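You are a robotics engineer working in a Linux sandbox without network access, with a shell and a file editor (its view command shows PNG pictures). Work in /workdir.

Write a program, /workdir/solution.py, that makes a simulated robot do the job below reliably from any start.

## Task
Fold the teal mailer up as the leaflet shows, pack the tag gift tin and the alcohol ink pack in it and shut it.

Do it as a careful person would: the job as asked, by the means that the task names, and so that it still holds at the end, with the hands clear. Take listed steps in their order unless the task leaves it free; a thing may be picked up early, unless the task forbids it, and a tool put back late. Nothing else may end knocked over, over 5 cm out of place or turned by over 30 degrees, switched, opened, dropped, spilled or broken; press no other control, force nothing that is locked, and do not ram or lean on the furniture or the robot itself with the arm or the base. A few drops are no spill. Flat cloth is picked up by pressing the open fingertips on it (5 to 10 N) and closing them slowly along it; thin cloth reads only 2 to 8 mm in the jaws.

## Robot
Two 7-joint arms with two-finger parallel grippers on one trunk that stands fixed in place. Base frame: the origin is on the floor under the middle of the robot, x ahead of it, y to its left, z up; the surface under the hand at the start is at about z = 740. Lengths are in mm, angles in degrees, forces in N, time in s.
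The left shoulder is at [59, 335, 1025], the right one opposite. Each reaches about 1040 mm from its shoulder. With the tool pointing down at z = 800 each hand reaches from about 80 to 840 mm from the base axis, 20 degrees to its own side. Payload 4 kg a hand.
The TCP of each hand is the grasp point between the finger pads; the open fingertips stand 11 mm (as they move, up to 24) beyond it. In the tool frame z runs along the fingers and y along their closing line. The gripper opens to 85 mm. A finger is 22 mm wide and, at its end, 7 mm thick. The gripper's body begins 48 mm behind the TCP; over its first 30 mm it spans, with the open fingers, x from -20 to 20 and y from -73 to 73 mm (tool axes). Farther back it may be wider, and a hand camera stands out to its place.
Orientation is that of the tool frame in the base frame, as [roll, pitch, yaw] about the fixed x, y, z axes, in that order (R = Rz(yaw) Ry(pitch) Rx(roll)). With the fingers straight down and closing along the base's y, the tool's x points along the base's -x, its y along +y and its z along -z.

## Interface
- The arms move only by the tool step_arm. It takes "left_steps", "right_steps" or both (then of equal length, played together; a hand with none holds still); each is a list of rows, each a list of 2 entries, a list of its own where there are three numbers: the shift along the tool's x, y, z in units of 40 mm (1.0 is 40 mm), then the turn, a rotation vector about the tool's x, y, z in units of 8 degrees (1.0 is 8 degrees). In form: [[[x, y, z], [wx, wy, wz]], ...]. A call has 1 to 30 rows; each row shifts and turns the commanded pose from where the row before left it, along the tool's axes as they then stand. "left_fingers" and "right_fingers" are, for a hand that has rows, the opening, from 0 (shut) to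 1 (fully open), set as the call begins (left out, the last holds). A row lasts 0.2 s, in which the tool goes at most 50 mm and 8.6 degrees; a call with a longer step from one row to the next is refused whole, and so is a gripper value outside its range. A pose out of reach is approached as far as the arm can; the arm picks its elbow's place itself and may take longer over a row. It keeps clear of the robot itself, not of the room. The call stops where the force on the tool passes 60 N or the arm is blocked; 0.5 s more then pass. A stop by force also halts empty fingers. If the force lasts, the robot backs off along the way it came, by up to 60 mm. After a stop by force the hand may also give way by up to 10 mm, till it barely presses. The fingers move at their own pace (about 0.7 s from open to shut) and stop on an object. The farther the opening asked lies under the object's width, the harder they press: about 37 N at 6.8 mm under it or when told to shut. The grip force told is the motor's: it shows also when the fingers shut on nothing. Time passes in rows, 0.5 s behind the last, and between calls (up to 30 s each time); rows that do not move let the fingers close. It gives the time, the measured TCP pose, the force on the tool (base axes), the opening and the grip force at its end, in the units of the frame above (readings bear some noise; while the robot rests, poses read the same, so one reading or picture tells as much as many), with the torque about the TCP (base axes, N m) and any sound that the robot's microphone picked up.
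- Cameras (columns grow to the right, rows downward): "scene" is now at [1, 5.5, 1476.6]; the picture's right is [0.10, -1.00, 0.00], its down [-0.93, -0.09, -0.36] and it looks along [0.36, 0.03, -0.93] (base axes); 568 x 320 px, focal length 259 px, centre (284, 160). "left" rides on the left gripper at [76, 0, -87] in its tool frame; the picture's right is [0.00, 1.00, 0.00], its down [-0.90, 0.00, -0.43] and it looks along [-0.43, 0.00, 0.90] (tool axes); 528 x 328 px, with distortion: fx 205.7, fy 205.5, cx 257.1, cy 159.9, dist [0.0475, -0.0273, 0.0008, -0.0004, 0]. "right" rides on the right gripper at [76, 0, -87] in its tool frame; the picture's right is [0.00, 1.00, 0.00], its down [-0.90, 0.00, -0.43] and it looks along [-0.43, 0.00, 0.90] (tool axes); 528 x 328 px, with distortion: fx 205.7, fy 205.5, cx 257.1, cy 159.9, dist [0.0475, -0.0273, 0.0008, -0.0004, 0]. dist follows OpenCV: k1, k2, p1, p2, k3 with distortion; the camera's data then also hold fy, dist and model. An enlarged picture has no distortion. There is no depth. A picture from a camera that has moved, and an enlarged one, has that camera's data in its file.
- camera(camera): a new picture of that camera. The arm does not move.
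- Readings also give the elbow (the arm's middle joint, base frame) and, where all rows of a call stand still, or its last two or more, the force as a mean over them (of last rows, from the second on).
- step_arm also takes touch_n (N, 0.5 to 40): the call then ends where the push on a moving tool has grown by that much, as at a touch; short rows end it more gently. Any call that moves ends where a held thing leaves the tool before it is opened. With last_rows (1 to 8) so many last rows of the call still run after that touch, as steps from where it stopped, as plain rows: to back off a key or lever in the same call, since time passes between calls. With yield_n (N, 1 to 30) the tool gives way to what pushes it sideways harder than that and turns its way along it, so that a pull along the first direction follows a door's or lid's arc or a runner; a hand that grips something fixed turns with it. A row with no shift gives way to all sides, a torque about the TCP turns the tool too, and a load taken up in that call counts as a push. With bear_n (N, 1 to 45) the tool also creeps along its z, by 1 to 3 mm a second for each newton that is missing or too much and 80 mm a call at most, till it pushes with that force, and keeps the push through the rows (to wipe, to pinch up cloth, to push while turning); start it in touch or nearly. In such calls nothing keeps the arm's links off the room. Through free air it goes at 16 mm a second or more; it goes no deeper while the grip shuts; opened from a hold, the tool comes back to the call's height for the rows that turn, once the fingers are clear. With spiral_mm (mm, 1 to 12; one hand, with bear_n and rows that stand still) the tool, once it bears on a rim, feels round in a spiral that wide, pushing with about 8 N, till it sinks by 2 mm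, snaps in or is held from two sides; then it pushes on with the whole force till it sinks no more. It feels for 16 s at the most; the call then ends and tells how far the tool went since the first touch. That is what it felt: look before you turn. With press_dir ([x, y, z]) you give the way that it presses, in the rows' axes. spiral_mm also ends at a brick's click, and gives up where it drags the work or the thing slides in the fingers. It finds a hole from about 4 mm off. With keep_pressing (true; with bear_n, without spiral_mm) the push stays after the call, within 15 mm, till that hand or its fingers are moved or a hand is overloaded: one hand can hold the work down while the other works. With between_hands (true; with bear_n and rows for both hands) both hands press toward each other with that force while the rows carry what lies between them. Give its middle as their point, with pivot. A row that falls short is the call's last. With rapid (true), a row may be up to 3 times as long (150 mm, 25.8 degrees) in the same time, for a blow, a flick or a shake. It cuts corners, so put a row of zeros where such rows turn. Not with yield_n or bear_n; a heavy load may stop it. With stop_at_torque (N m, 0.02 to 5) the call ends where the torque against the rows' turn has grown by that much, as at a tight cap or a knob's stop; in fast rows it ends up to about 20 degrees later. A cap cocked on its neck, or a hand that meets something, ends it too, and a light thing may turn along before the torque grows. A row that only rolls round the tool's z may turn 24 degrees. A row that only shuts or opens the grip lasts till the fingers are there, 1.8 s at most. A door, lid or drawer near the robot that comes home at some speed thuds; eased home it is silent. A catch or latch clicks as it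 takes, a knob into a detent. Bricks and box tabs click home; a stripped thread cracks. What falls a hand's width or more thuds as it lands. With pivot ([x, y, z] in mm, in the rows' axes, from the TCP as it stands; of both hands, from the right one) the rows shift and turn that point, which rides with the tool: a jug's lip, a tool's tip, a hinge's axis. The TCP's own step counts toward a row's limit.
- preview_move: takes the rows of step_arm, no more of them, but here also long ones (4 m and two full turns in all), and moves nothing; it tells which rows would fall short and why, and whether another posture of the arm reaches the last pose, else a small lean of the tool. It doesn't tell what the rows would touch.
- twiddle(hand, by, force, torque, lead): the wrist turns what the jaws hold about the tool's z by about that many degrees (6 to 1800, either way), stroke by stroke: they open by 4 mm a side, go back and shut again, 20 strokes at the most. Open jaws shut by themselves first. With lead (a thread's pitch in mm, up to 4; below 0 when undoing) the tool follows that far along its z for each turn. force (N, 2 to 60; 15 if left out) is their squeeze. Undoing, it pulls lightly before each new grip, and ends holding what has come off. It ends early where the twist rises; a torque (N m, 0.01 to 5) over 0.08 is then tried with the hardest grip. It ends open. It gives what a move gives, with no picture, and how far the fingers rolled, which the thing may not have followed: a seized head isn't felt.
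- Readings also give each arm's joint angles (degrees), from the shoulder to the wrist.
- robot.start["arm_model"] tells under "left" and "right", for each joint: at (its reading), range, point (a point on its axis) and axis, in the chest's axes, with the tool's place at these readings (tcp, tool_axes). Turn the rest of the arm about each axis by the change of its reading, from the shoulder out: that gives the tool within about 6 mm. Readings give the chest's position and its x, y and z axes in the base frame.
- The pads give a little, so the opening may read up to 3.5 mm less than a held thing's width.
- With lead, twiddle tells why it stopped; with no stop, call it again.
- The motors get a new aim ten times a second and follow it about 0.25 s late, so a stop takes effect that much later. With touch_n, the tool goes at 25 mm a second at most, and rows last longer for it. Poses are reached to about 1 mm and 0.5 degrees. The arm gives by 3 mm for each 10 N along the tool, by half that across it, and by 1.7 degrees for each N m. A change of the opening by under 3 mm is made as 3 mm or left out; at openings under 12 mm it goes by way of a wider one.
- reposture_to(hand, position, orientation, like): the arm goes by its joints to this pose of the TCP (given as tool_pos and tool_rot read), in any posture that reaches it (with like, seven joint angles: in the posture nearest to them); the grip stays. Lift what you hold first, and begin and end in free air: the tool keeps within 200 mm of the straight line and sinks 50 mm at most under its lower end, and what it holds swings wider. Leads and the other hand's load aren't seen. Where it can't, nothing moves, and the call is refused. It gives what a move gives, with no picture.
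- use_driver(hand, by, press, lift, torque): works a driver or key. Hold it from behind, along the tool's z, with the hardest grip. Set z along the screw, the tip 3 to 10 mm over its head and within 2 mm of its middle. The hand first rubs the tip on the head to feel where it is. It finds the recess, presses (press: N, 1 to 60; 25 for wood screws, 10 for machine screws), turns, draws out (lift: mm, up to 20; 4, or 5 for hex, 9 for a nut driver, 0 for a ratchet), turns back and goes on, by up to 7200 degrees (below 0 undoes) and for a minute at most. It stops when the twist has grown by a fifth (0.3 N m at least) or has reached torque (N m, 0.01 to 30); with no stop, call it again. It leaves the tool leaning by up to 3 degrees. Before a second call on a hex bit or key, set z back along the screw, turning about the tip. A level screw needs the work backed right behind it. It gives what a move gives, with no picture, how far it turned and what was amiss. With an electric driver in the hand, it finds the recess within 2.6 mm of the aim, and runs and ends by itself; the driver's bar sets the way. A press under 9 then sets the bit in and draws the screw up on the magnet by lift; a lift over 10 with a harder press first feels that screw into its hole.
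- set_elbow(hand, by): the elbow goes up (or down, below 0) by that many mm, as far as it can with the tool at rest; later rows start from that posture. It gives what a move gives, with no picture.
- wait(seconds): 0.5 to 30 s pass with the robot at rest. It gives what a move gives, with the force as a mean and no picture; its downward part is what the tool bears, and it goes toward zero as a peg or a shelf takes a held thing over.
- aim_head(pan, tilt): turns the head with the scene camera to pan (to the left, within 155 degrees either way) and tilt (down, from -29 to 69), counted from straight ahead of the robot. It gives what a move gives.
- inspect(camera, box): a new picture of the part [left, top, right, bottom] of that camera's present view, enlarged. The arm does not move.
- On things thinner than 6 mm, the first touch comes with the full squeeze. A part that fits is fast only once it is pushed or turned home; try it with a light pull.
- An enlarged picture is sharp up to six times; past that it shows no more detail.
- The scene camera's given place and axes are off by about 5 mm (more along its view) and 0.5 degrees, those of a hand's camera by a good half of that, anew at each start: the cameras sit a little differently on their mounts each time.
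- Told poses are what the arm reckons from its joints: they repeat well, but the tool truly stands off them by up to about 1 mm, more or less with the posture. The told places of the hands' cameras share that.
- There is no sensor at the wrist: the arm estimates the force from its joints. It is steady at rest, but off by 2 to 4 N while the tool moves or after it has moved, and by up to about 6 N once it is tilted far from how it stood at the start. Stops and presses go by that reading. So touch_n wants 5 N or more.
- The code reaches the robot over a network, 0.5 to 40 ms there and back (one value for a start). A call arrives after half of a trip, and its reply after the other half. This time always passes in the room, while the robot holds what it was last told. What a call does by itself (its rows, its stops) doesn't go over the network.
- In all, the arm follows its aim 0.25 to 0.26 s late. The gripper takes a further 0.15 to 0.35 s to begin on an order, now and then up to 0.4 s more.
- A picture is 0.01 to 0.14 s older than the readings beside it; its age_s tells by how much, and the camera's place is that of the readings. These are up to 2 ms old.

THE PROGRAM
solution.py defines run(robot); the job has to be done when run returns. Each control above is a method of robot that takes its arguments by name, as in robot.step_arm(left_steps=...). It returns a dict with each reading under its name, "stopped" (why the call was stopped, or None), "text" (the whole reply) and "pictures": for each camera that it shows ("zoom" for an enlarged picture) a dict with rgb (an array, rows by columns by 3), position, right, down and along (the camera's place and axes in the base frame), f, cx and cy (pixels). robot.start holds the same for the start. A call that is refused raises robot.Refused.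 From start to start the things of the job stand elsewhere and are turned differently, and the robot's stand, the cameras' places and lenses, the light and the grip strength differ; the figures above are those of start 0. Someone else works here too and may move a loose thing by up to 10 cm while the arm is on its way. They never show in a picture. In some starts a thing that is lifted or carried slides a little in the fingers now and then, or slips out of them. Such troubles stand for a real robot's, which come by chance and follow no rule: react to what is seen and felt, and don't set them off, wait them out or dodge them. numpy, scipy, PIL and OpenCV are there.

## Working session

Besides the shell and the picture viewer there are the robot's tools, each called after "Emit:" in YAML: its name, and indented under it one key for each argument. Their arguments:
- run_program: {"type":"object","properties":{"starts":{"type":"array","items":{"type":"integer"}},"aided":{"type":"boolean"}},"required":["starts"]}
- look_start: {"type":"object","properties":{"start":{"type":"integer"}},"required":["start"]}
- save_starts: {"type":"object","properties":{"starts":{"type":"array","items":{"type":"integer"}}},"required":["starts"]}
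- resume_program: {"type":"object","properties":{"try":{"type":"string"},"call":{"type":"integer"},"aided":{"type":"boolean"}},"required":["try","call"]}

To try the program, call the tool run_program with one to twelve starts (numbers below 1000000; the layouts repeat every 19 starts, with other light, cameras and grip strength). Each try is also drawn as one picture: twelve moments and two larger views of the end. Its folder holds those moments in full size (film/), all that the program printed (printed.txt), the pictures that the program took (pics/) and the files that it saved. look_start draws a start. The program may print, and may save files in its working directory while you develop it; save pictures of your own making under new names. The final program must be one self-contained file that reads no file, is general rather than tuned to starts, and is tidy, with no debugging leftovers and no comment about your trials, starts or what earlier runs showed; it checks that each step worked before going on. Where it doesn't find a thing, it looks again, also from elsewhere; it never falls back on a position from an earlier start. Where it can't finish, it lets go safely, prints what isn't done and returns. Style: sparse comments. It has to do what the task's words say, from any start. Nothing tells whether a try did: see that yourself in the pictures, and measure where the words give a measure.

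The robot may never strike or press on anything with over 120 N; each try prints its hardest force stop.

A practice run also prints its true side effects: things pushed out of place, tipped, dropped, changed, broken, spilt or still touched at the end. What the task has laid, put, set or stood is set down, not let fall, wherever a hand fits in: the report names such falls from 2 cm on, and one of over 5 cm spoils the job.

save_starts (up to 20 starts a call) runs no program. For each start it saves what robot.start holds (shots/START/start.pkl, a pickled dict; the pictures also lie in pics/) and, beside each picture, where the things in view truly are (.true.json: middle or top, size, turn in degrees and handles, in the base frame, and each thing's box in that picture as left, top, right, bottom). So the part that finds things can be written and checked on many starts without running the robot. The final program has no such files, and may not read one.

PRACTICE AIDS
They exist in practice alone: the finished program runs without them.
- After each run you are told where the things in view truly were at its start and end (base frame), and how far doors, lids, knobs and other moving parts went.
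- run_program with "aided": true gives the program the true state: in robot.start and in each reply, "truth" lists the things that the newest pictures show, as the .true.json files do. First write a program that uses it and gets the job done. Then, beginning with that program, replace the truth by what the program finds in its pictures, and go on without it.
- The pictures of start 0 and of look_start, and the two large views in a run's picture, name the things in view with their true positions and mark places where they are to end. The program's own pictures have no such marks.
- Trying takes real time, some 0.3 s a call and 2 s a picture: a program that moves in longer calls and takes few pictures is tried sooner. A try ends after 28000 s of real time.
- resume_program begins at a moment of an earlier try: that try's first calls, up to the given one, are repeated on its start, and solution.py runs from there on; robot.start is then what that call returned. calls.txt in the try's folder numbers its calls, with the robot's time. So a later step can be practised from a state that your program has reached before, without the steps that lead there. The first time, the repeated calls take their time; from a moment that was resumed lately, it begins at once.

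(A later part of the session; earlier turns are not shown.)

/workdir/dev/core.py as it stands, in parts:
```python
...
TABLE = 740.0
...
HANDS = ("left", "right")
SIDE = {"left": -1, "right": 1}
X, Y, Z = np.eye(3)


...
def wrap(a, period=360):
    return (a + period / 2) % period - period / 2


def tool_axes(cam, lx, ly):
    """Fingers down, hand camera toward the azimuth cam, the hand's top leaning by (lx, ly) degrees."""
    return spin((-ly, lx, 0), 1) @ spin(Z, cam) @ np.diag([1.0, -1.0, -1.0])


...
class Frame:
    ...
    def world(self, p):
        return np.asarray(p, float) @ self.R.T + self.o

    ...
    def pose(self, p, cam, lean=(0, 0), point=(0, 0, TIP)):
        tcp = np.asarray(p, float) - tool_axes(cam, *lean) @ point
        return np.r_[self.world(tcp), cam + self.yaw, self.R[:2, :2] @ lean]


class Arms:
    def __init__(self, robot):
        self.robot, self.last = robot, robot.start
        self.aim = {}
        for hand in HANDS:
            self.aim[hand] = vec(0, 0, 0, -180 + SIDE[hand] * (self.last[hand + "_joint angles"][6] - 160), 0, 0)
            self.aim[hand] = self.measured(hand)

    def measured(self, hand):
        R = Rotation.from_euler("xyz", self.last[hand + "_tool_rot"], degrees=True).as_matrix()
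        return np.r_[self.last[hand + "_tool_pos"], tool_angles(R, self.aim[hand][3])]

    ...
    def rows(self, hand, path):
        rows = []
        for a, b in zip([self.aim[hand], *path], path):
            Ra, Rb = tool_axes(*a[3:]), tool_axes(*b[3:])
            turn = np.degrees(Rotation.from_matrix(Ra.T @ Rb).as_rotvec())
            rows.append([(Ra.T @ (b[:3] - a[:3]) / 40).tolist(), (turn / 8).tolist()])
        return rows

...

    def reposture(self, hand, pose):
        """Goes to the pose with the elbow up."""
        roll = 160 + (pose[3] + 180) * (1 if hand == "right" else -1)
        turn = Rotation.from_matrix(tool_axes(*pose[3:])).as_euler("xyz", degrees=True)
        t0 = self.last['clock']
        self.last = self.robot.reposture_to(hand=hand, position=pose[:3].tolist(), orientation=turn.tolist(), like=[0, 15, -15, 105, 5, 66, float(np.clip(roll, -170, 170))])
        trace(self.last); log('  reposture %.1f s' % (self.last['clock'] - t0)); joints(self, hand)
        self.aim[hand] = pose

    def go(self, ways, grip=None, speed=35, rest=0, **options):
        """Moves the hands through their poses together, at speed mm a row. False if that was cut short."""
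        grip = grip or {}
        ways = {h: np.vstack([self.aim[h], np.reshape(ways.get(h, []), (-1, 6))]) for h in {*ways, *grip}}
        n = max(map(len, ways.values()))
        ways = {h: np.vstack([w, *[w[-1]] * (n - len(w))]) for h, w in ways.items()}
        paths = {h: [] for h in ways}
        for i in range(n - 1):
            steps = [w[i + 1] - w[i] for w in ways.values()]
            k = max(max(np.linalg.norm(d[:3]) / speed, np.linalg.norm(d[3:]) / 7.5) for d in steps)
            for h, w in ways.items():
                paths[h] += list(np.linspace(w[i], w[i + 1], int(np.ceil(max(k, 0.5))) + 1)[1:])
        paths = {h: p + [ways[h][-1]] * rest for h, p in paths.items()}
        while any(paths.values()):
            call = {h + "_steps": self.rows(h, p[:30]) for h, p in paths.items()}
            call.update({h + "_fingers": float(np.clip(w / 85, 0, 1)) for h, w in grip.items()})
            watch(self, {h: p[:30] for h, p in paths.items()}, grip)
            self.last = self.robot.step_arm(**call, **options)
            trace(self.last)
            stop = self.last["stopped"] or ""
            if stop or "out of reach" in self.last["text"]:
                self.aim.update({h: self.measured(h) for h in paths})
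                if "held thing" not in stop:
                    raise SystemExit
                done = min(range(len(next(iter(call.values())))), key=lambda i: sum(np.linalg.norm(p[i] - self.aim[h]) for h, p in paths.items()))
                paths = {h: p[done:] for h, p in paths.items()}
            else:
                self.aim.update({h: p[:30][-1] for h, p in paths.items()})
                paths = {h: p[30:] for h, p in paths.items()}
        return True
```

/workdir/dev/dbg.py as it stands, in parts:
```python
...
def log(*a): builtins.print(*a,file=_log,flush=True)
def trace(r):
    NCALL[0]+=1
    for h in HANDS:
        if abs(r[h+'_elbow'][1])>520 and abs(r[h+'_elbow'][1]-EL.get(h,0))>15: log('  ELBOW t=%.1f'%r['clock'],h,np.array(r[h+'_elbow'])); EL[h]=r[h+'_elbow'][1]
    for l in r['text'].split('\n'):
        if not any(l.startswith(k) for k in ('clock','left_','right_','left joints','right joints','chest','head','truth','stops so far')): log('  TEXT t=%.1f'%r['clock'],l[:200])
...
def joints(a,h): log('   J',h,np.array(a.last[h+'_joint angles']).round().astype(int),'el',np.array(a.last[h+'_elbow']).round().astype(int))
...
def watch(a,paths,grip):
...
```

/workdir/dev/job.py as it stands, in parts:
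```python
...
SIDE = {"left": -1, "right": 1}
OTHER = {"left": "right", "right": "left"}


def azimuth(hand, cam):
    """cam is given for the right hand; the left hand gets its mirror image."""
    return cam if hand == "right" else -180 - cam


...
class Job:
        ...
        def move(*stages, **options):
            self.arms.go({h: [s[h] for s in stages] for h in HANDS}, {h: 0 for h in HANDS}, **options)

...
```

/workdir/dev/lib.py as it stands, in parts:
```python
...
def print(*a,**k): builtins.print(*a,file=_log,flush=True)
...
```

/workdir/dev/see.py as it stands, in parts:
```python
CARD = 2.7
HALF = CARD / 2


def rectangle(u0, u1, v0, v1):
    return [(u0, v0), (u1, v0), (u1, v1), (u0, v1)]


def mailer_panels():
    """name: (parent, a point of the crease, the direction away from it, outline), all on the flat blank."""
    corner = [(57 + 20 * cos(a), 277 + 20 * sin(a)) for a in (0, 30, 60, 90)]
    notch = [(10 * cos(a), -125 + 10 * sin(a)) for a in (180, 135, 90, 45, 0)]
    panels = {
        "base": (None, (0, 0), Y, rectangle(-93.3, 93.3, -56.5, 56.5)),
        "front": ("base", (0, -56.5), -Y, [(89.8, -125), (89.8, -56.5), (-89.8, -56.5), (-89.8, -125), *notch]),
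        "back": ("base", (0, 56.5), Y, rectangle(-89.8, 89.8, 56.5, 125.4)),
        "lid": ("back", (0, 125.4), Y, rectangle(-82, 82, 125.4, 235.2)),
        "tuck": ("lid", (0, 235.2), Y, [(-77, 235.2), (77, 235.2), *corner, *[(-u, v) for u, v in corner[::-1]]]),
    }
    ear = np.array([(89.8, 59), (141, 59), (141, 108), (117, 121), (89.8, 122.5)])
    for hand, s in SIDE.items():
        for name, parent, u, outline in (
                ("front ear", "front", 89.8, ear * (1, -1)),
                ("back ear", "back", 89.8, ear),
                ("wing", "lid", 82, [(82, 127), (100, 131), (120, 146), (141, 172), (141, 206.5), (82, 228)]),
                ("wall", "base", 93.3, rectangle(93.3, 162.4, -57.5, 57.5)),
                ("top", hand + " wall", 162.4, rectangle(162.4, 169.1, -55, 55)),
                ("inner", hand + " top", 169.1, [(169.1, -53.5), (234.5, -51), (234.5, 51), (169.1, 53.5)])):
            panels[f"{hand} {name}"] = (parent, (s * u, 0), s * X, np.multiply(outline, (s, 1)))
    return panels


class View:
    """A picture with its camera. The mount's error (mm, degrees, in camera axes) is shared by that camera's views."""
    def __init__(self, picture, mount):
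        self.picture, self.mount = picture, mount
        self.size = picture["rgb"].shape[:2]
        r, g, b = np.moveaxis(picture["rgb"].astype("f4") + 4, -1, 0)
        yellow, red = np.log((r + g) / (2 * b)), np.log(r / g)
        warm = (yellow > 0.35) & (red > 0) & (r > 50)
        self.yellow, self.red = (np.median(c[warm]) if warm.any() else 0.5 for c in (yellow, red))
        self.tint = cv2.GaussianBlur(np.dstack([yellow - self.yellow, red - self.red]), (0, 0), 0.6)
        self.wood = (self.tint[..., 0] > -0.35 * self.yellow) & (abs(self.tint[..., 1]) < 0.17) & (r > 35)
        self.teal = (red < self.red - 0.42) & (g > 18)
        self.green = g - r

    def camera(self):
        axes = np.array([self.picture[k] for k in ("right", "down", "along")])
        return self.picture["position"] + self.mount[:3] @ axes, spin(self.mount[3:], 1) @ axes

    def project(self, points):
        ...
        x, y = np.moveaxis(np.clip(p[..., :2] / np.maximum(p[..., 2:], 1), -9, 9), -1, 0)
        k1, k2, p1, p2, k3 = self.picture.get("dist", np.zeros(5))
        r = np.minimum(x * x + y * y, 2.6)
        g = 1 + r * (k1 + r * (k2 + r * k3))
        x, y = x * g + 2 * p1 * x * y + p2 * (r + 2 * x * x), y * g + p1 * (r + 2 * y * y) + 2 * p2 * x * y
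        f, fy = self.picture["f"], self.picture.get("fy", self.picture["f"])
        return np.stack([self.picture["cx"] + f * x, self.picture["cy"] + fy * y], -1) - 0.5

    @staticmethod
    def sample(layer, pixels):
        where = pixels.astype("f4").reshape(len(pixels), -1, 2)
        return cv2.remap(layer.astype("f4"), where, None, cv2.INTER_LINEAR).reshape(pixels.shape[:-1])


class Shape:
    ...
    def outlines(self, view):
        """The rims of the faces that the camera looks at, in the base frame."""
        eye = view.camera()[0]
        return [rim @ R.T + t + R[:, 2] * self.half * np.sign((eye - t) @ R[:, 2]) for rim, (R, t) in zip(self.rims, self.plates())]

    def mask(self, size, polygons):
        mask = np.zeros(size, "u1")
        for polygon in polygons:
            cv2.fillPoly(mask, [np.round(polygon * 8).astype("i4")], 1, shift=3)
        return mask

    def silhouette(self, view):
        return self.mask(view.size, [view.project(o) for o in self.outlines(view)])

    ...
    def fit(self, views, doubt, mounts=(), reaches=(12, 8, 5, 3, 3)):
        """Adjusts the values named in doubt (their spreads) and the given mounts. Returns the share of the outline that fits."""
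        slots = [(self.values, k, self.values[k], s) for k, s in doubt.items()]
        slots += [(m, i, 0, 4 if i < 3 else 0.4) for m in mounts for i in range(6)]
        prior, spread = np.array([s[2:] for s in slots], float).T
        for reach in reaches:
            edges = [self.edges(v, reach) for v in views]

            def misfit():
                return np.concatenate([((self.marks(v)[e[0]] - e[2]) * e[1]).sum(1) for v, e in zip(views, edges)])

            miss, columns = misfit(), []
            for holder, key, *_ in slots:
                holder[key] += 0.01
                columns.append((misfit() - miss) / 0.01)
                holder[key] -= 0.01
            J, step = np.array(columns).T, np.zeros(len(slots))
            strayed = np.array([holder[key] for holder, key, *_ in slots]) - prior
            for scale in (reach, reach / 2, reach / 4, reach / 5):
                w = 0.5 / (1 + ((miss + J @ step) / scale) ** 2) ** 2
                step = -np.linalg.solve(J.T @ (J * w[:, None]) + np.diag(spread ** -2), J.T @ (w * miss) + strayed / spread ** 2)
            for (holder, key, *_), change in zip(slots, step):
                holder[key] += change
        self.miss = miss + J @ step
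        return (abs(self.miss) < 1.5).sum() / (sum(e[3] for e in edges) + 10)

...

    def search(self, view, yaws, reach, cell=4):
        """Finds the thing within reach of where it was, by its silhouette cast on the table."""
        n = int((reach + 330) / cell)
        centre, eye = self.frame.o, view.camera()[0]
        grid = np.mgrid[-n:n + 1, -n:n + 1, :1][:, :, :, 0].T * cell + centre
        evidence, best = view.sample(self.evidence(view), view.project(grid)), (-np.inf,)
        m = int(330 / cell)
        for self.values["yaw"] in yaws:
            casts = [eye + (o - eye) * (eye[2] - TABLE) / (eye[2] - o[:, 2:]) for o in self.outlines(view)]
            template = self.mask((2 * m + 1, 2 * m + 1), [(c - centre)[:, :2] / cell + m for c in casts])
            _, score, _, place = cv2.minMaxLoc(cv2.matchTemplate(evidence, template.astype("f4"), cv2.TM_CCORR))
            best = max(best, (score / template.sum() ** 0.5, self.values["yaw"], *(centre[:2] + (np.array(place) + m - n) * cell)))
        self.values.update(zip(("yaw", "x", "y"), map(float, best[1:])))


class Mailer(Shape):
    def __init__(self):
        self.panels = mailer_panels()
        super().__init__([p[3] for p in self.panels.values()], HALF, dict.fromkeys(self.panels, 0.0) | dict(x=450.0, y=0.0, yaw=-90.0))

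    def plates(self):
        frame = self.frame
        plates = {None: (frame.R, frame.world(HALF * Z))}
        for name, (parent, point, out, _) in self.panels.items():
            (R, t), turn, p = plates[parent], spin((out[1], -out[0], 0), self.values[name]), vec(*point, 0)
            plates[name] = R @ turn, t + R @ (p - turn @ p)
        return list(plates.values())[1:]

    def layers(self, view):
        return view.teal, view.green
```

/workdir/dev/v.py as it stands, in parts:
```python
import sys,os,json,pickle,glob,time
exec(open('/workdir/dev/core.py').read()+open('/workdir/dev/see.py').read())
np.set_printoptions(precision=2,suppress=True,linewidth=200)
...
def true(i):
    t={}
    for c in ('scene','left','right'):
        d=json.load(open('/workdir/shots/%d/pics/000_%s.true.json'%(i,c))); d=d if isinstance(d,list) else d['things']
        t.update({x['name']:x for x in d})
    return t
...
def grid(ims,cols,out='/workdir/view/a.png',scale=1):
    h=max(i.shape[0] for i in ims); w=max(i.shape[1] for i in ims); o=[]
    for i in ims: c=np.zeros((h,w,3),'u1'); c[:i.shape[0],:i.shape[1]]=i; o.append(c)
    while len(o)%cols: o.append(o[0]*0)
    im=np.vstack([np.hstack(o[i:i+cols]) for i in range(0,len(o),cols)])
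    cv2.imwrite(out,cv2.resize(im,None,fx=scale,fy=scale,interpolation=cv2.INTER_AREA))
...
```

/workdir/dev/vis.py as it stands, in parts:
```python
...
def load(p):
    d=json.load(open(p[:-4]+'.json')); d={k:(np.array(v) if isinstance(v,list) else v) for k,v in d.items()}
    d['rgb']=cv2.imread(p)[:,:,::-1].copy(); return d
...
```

```bash
cd /workdir; cp dev/job.py dev/job_old.py; cp dev/core.py dev/core_old.py; cp dev/dbg.py dev/dbg_old.py
python3 - <<'E'
s=open('dev/core.py').read()
s=s.replace('''X, Y, Z = np.eye(3)
''','''OTHER = {"left": "right", "right": "left"}
X, Y, Z = np.eye(3)


class Stuck(Exception):
    """A step did not go as it should."""
''')
i=s.index("    def reposture(self")
s=s[:i]+'''    def reposture(self, hand, pose):
        """Goes to the pose with the elbow up. False if the robot finds no way."""
        roll = float(np.clip(160 + (pose[3] + 180) * SIDE[hand], -170, 170))
        turn = Rotation.from_matrix(tool_axes(*pose[3:])).as_euler("xyz", degrees=True)
        t0 = self.last['clock']  #D
        try:
            self.last = self.robot.reposture_to(hand=hand, position=pose[:3].tolist(), orientation=turn.tolist(),
                                                like=[0, 15, -15, 105, 5, 66, roll])
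        except self.robot.Refused:
            log('  REFUSED reposture', hand, repr(sys.exc_info()[1])[:300]); joints(self, hand)  #D
            return False
        trace(self.last); log('  reposture %.1f s' % (self.last['clock'] - t0)); joints(self, hand)  #D
        self.aim[hand] = pose
        if self.last["stopped"]:
            self.aim[hand] = self.measured(hand)
            raise Stuck(f"the {hand} arm was stopped")
        return True

    def go(self, ways, grip=None, speed=35, rest=0, **options):
        """Moves the hands through their poses together, at speed mm a row. False if a touch ended the move."""
        grip = grip or {}
        ways = {h: np.vstack([self.aim[h], np.reshape(ways.get(h, []), (-1, 6))]) for h in HANDS if h in ways or h in grip}
        n = max(map(len, ways.values()))
        ways = {h: np.vstack([w, *[w[-1]] * (n - len(w))]) for h, w in ways.items()}
        paths = {h: [] for h in ways}
        for i in range(n - 1):
            steps = [w[i + 1] - w[i] for w in ways.values()]
            k = max(max(np.linalg.norm(d[:3]) / speed, np.linalg.norm(d[3:]) / 7.5) for d in steps)
            for h, w in ways.items():
                paths[h] += list(np.linspace(w[i], w[i + 1], int(np.ceil(max(k, 0.5))) + 1)[1:])
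        paths = {h: p + [ways[h][-1]] * rest for h, p in paths.items()}
        while any(paths.values()):
            part = {h: p[:30] for h, p in paths.items()}
            call = {h + "_steps": self.rows(h, p) for h, p in part.items()}
            call.update({h + "_fingers": float(np.clip(w / 85, 0, 1)) for h, w in grip.items()})
            watch(self, part, grip)  #D
            self.last = self.robot.step_arm(**call, **options)
            trace(self.last)  #D
            stop, short = self.last["stopped"] or "", "out of reach" in self.last["text"]
            if not stop and not short:
                self.aim.update({h: p[-1] for h, p in part.items()})
                paths = {h: p[30:] for h, p in paths.items()}
                continue
            self.aim.update({h: self.measured(h) for h in part})
            if "touch_n" in options and not short and "limit" not in stop and "held thing" not in stop:
                return False
            if "held thing" not in stop or self.holding:
                raise Stuck(stop or "a hand could not reach its place")
            done = np.argmin(sum(np.linalg.norm(np.array(p) - self.aim[h], axis=1) for h, p in part.items()))
            paths = {h: p[done:] for h, p in paths.items()}
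        return True
'''
s=s.replace("        self.aim = {}\n","        self.aim, self.holding = {}, False\n")
open('dev/core.py','w').write(s)

s=open('dev/see.py').read()
s=s.replace('''    @staticmethod
    def sample(''','''    def plan(self, layer, z=0):
        """The layer as it falls on the table's grid."""
        return self.sample(layer, self.project(GRID + Z * z))

    @staticmethod
    def sample(''')
s=s.replace('''HALF = CARD / 2
''','''HALF = CARD / 2
CELL = 4
GRID = np.mgrid[100:1000:CELL, -720:721:CELL, TABLE:TABLE + 1][..., 0].transpose(1, 2, 0)
''',1)
s=s.replace('''        self.tint = cv2.GaussianBlur(np.dstack([yellow - self.yellow, red - self.red]), (0, 0), 0.6)
        self.wood = (self.tint[..., 0] > -0.35 * self.yellow) & (abs(self.tint[..., 1]) < 0.17) & (r > 35)
        self.teal = (red < self.red - 0.42) & (g > 18)
        self.green = g - r
''','''        yellow = cv2.GaussianBlur(yellow / wood_yellow - 1, (0, 0), 0.6)
        red = cv2.GaussianBlur(red - wood_red, (0, 0), 0.6)
        self.wood = (yellow > -0.35) & (abs(red) < 0.17) & (r > 35)
        self.teal = (red < -0.42) & (g > 18)
        self.pink = (red > 0.2) & (r > 50)
        self.strange = np.minimum(np.hypot(yellow, 2 * red), 0.8)
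        self.green, self.brightness = g - r, np.log(r)
''').replace("self.yellow, self.red = (np.median","wood_yellow, wood_red = (np.median")
i=s.index("    def search(self"); j=s.index("class Mailer")
s=s[:i]+'''    def search(self, view, yaws, reach):
        """Finds the thing within reach of where it was, by its silhouette cast on the table. Returns the match."""
        m = int(self.radius / CELL)
        n = m + int(reach / CELL)
        centre, eye, best = self.frame.o, view.camera()[0], (-np.inf,)
        evidence = view.sample(self.evidence(view), view.project(np.mgrid[-n:n + 1, -n:n + 1, :1][..., 0].T * CELL + centre))
        for self.values["yaw"] in yaws:
            casts = [eye + (o - eye) * (eye[2] - TABLE) / (eye[2] - o[:, 2:]) for o in self.outlines(view)]
            template = paint((2 * m + 1, 2 * m + 1), [(c - centre)[:, :2] / CELL + m for c in casts])
            _, score, _, place = cv2.minMaxLoc(cv2.matchTemplate(evidence, template.astype("f4"), cv2.TM_CCORR))
            best = max(best, (score, self.values["yaw"], *(centre[:2] + (np.array(place) + m - n) * CELL)))
        self.values.update(zip(("yaw", "x", "y"), map(float, best[1:])))
        return best[0]


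'''+s[j:]
i=s.index("    def mask(self"); j=s.index("    def silhouette")
s=s[:i]+s[j:]
s=s.replace("self.mask(","paint(")
s=s.replace('''def mailer_panels():''','''def paint(size, polygons):
    mask = np.zeros(size, "u1")
    for polygon in polygons:
        cv2.fillPoly(mask, [np.round(polygon * 8).astype("i4")], 1, shift=3)
    return mask


def cells(points):
    """Columns and rows of places in the table's grid."""
    return (points - GRID[0, 0])[..., 1::-1] / CELL


def mailer_panels():''')
s=s.replace('''class Mailer(Shape):
''','''class Mailer(Shape):
    radius = 330

''')
s+='''

class Item(Shape):
    radius = 130

    def __init__(self, name, size, pink):
        self.name, self.size, self.pink = name, size, pink
        sizes = [np.roll(size, -k) / 2 for k in range(3) for _ in range(2)]
        super().__init__([rectangle(-a, a, -b, b) for a, b, _ in sizes], 0, dict(x=450.0, y=0.0, yaw=0.0, z=0.0))

    def plates(self):
        frame = self.frame
        axes = [np.roll(frame.R, -k, 1) for k in range(3)]
        middle = frame.world(Z * (self.values["z"] + self.size[2] / 2))
        return [(R, middle + s * R[:, 2] * self.size[k - 1] / 2) for k, R in enumerate(axes) for s in (1, -1)]

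    def layers(self, view):
        return ~view.wood, view.strange

    def spot(self, view, table, mailer):
        """Looks for a patch of this thing's size and colour that lies on its own on the table."""
        height = self.size[2] / 2
        bare = view.wood | (cv2.dilate(mailer.silhouette(view), np.ones((5, 5))) > 0)
        patches = cv2.morphologyEx((view.plan(bare, height) < 0.5).astype("u1"), cv2.MORPH_OPEN, np.ones((3, 3)))
        count, labels, stats, _ = cv2.connectedComponentsWithStats(patches)
        pink, options = view.plan(view.pink, height), []
        for k in range(1, count):
            share, patch = stats[k, cv2.CC_STAT_AREA] * CELL ** 2 / (self.size[0] * self.size[1]), labels == k
            if 0.6 < share < 2.4 and table[patch].mean() > 0.7 and self.pink[0] <= pink[patch].mean() <= self.pink[1]:
                options.append((abs(np.log(share / 1.3)), *GRID[patch].mean(0)[:2]))
        if not options:
            return False
        self.values.update(zip("xy", min(options)[1:]), z=0.0)
        self.search(view, np.arange(0, 180, 6), 20)
        return self.fit([view], dict(x=10, y=10, yaw=8), reaches=(5, 3, 3)) > 0.45
'''
s=s.replace("        self.miss = miss + J @ step\n        return (abs(self.miss) < 1.5).sum() / (sum(e[3] for e in edges) + 10)","        return (abs(miss + J @ step) < 1.5).sum() / (sum(e[3] for e in edges) + 10)")
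open('dev/see.py','w').write(s)
E
cat > /tmp/t5.py <<'E'
exec(open('/workdir/dev/v.py').read())
for i in range(19):
    s=pickle.load(open('/workdir/shots/%d/start.pkl'%i,'rb')); T=true(i)
    M={c:np.zeros(6) for c in s['pictures']}; V={c:View(p,M[c]) for c,p in s['pictures'].items()}
    m=Mailer(); m.search(V['scene'],np.arange(0,360,5),260); m.fit([V['scene']],dict(x=20,y=20,yaw=8))
    q=m.fit(list(V.values()),dict(x=20,y=20,yaw=8),list(M.values())); out=[]
    table=(GRID[...,0]>250)&(GRID[...,0]<700)&(abs(GRID[...,1])<600)
    for it in (Item('tag gift tin',(117,57,17),(0.35,1)),Item('alcohol ink pack',(74,55,28),(0.0,0.3))):
        for c,v in V.items():
            if it.spot(v,table,m): t=T[it.name]; out.append('%s %3.0f %3.0f %3.0f'%(c[0],*(it.frame.o[:2]-t['centre'][:2]),wrap(it.values['yaw']-t['yaw'],180)))
            else: out.append(c[0]+'      -     ')
    print(i,'%.2f'%q,' | '.join(out))
E
python3 /tmp/t5.py
```

```text
0 0.94 s   6   5   2 | r      -      | l  -1   2   1 | s   4   0  -0 | r   2   3   1 | l      -     
1 0.98 s  13   5  -6 | r      -      | l   7   1  -1 | s   5   1   0 | r   4   0  -1 | l      -     
2 0.98 s   3   1   1 | r      -      | l      -      | s   0  -3  -0 | r  -1  -2  -0 | l      -     
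3 0.98 s   8   5   0 | r      -      | l  -2  -1  -0 | s   2   1   4 | r  -1   0   1 | l      -     
4 0.96 s   7   6  -1 | r      -      | l   4   1  -2 | s   4  -3   0 | r      -      | l      -     
5 0.96 s   7   9  -5 | r      -      | l   4   4  -1 | s   1   2   2 | r  -0   2  -1 | l      -     
6 0.96 s   1   2   4 | r      -      | l  -0   3   0 | s   2  -0  -0 | r  -1   0  -0 | l      -     
7 0.97 s   9   3   1 | r      -      | l      -      | s   3  -1   2 | r   1   0  -0 | l      -     
8 0.98 s   6   7   0 | r      -      | l      -      | s   5   0  -2 | r   1   2   0 | l      -     
9 0.97 s   7   8   1 | r      -      | l   3   5  -0 | s  -1   2  -0 | r  -4   2  -0 | l      -     
10 0.97 s   8   8  -1 | r      -      | l      -      | s   2   3  -1 | r   1   3  -0 | l      -     
11 0.93 s   2   5  -0 | r      -      | l      -      | s   2   2  -0 | r  -0   3  -0 | l      -     
12 0.98 s  10   8   2 | r      -      | l   1   2   0 | s   5   2  -2 | r      -      | l      -     
13 0.98 s   4   7   1 | r      -      | l  -3   1   1 | s   1  -3   1 | r  -2   3  -0 | l      -     
14 0.95 s   3   7  -1 | r      -      | l  -3   0   1 | s   2  -0   0 | r   1   0  -0 | l      -     
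15 0.94 s   3   4   5 | r      -      | l  -1   5   0 | s   1   2   0 | r  -0   2   0 | l      -     
16 0.94 s  12   2   2 | r      -      | l   7  -1  -0 | s  10  -1  11 | r   4  -3  -0 | l      -     
17 0.96 s   6   0   0 | r      -      | l      -      | s  -1  -1  -3 | r  -3  -1  -1 | l      -     
18 0.98 s   8   5  -1 | r      -      | l   0   5   0 | s   2  -2   1 | r  -1   0  -1 | l      -     
```

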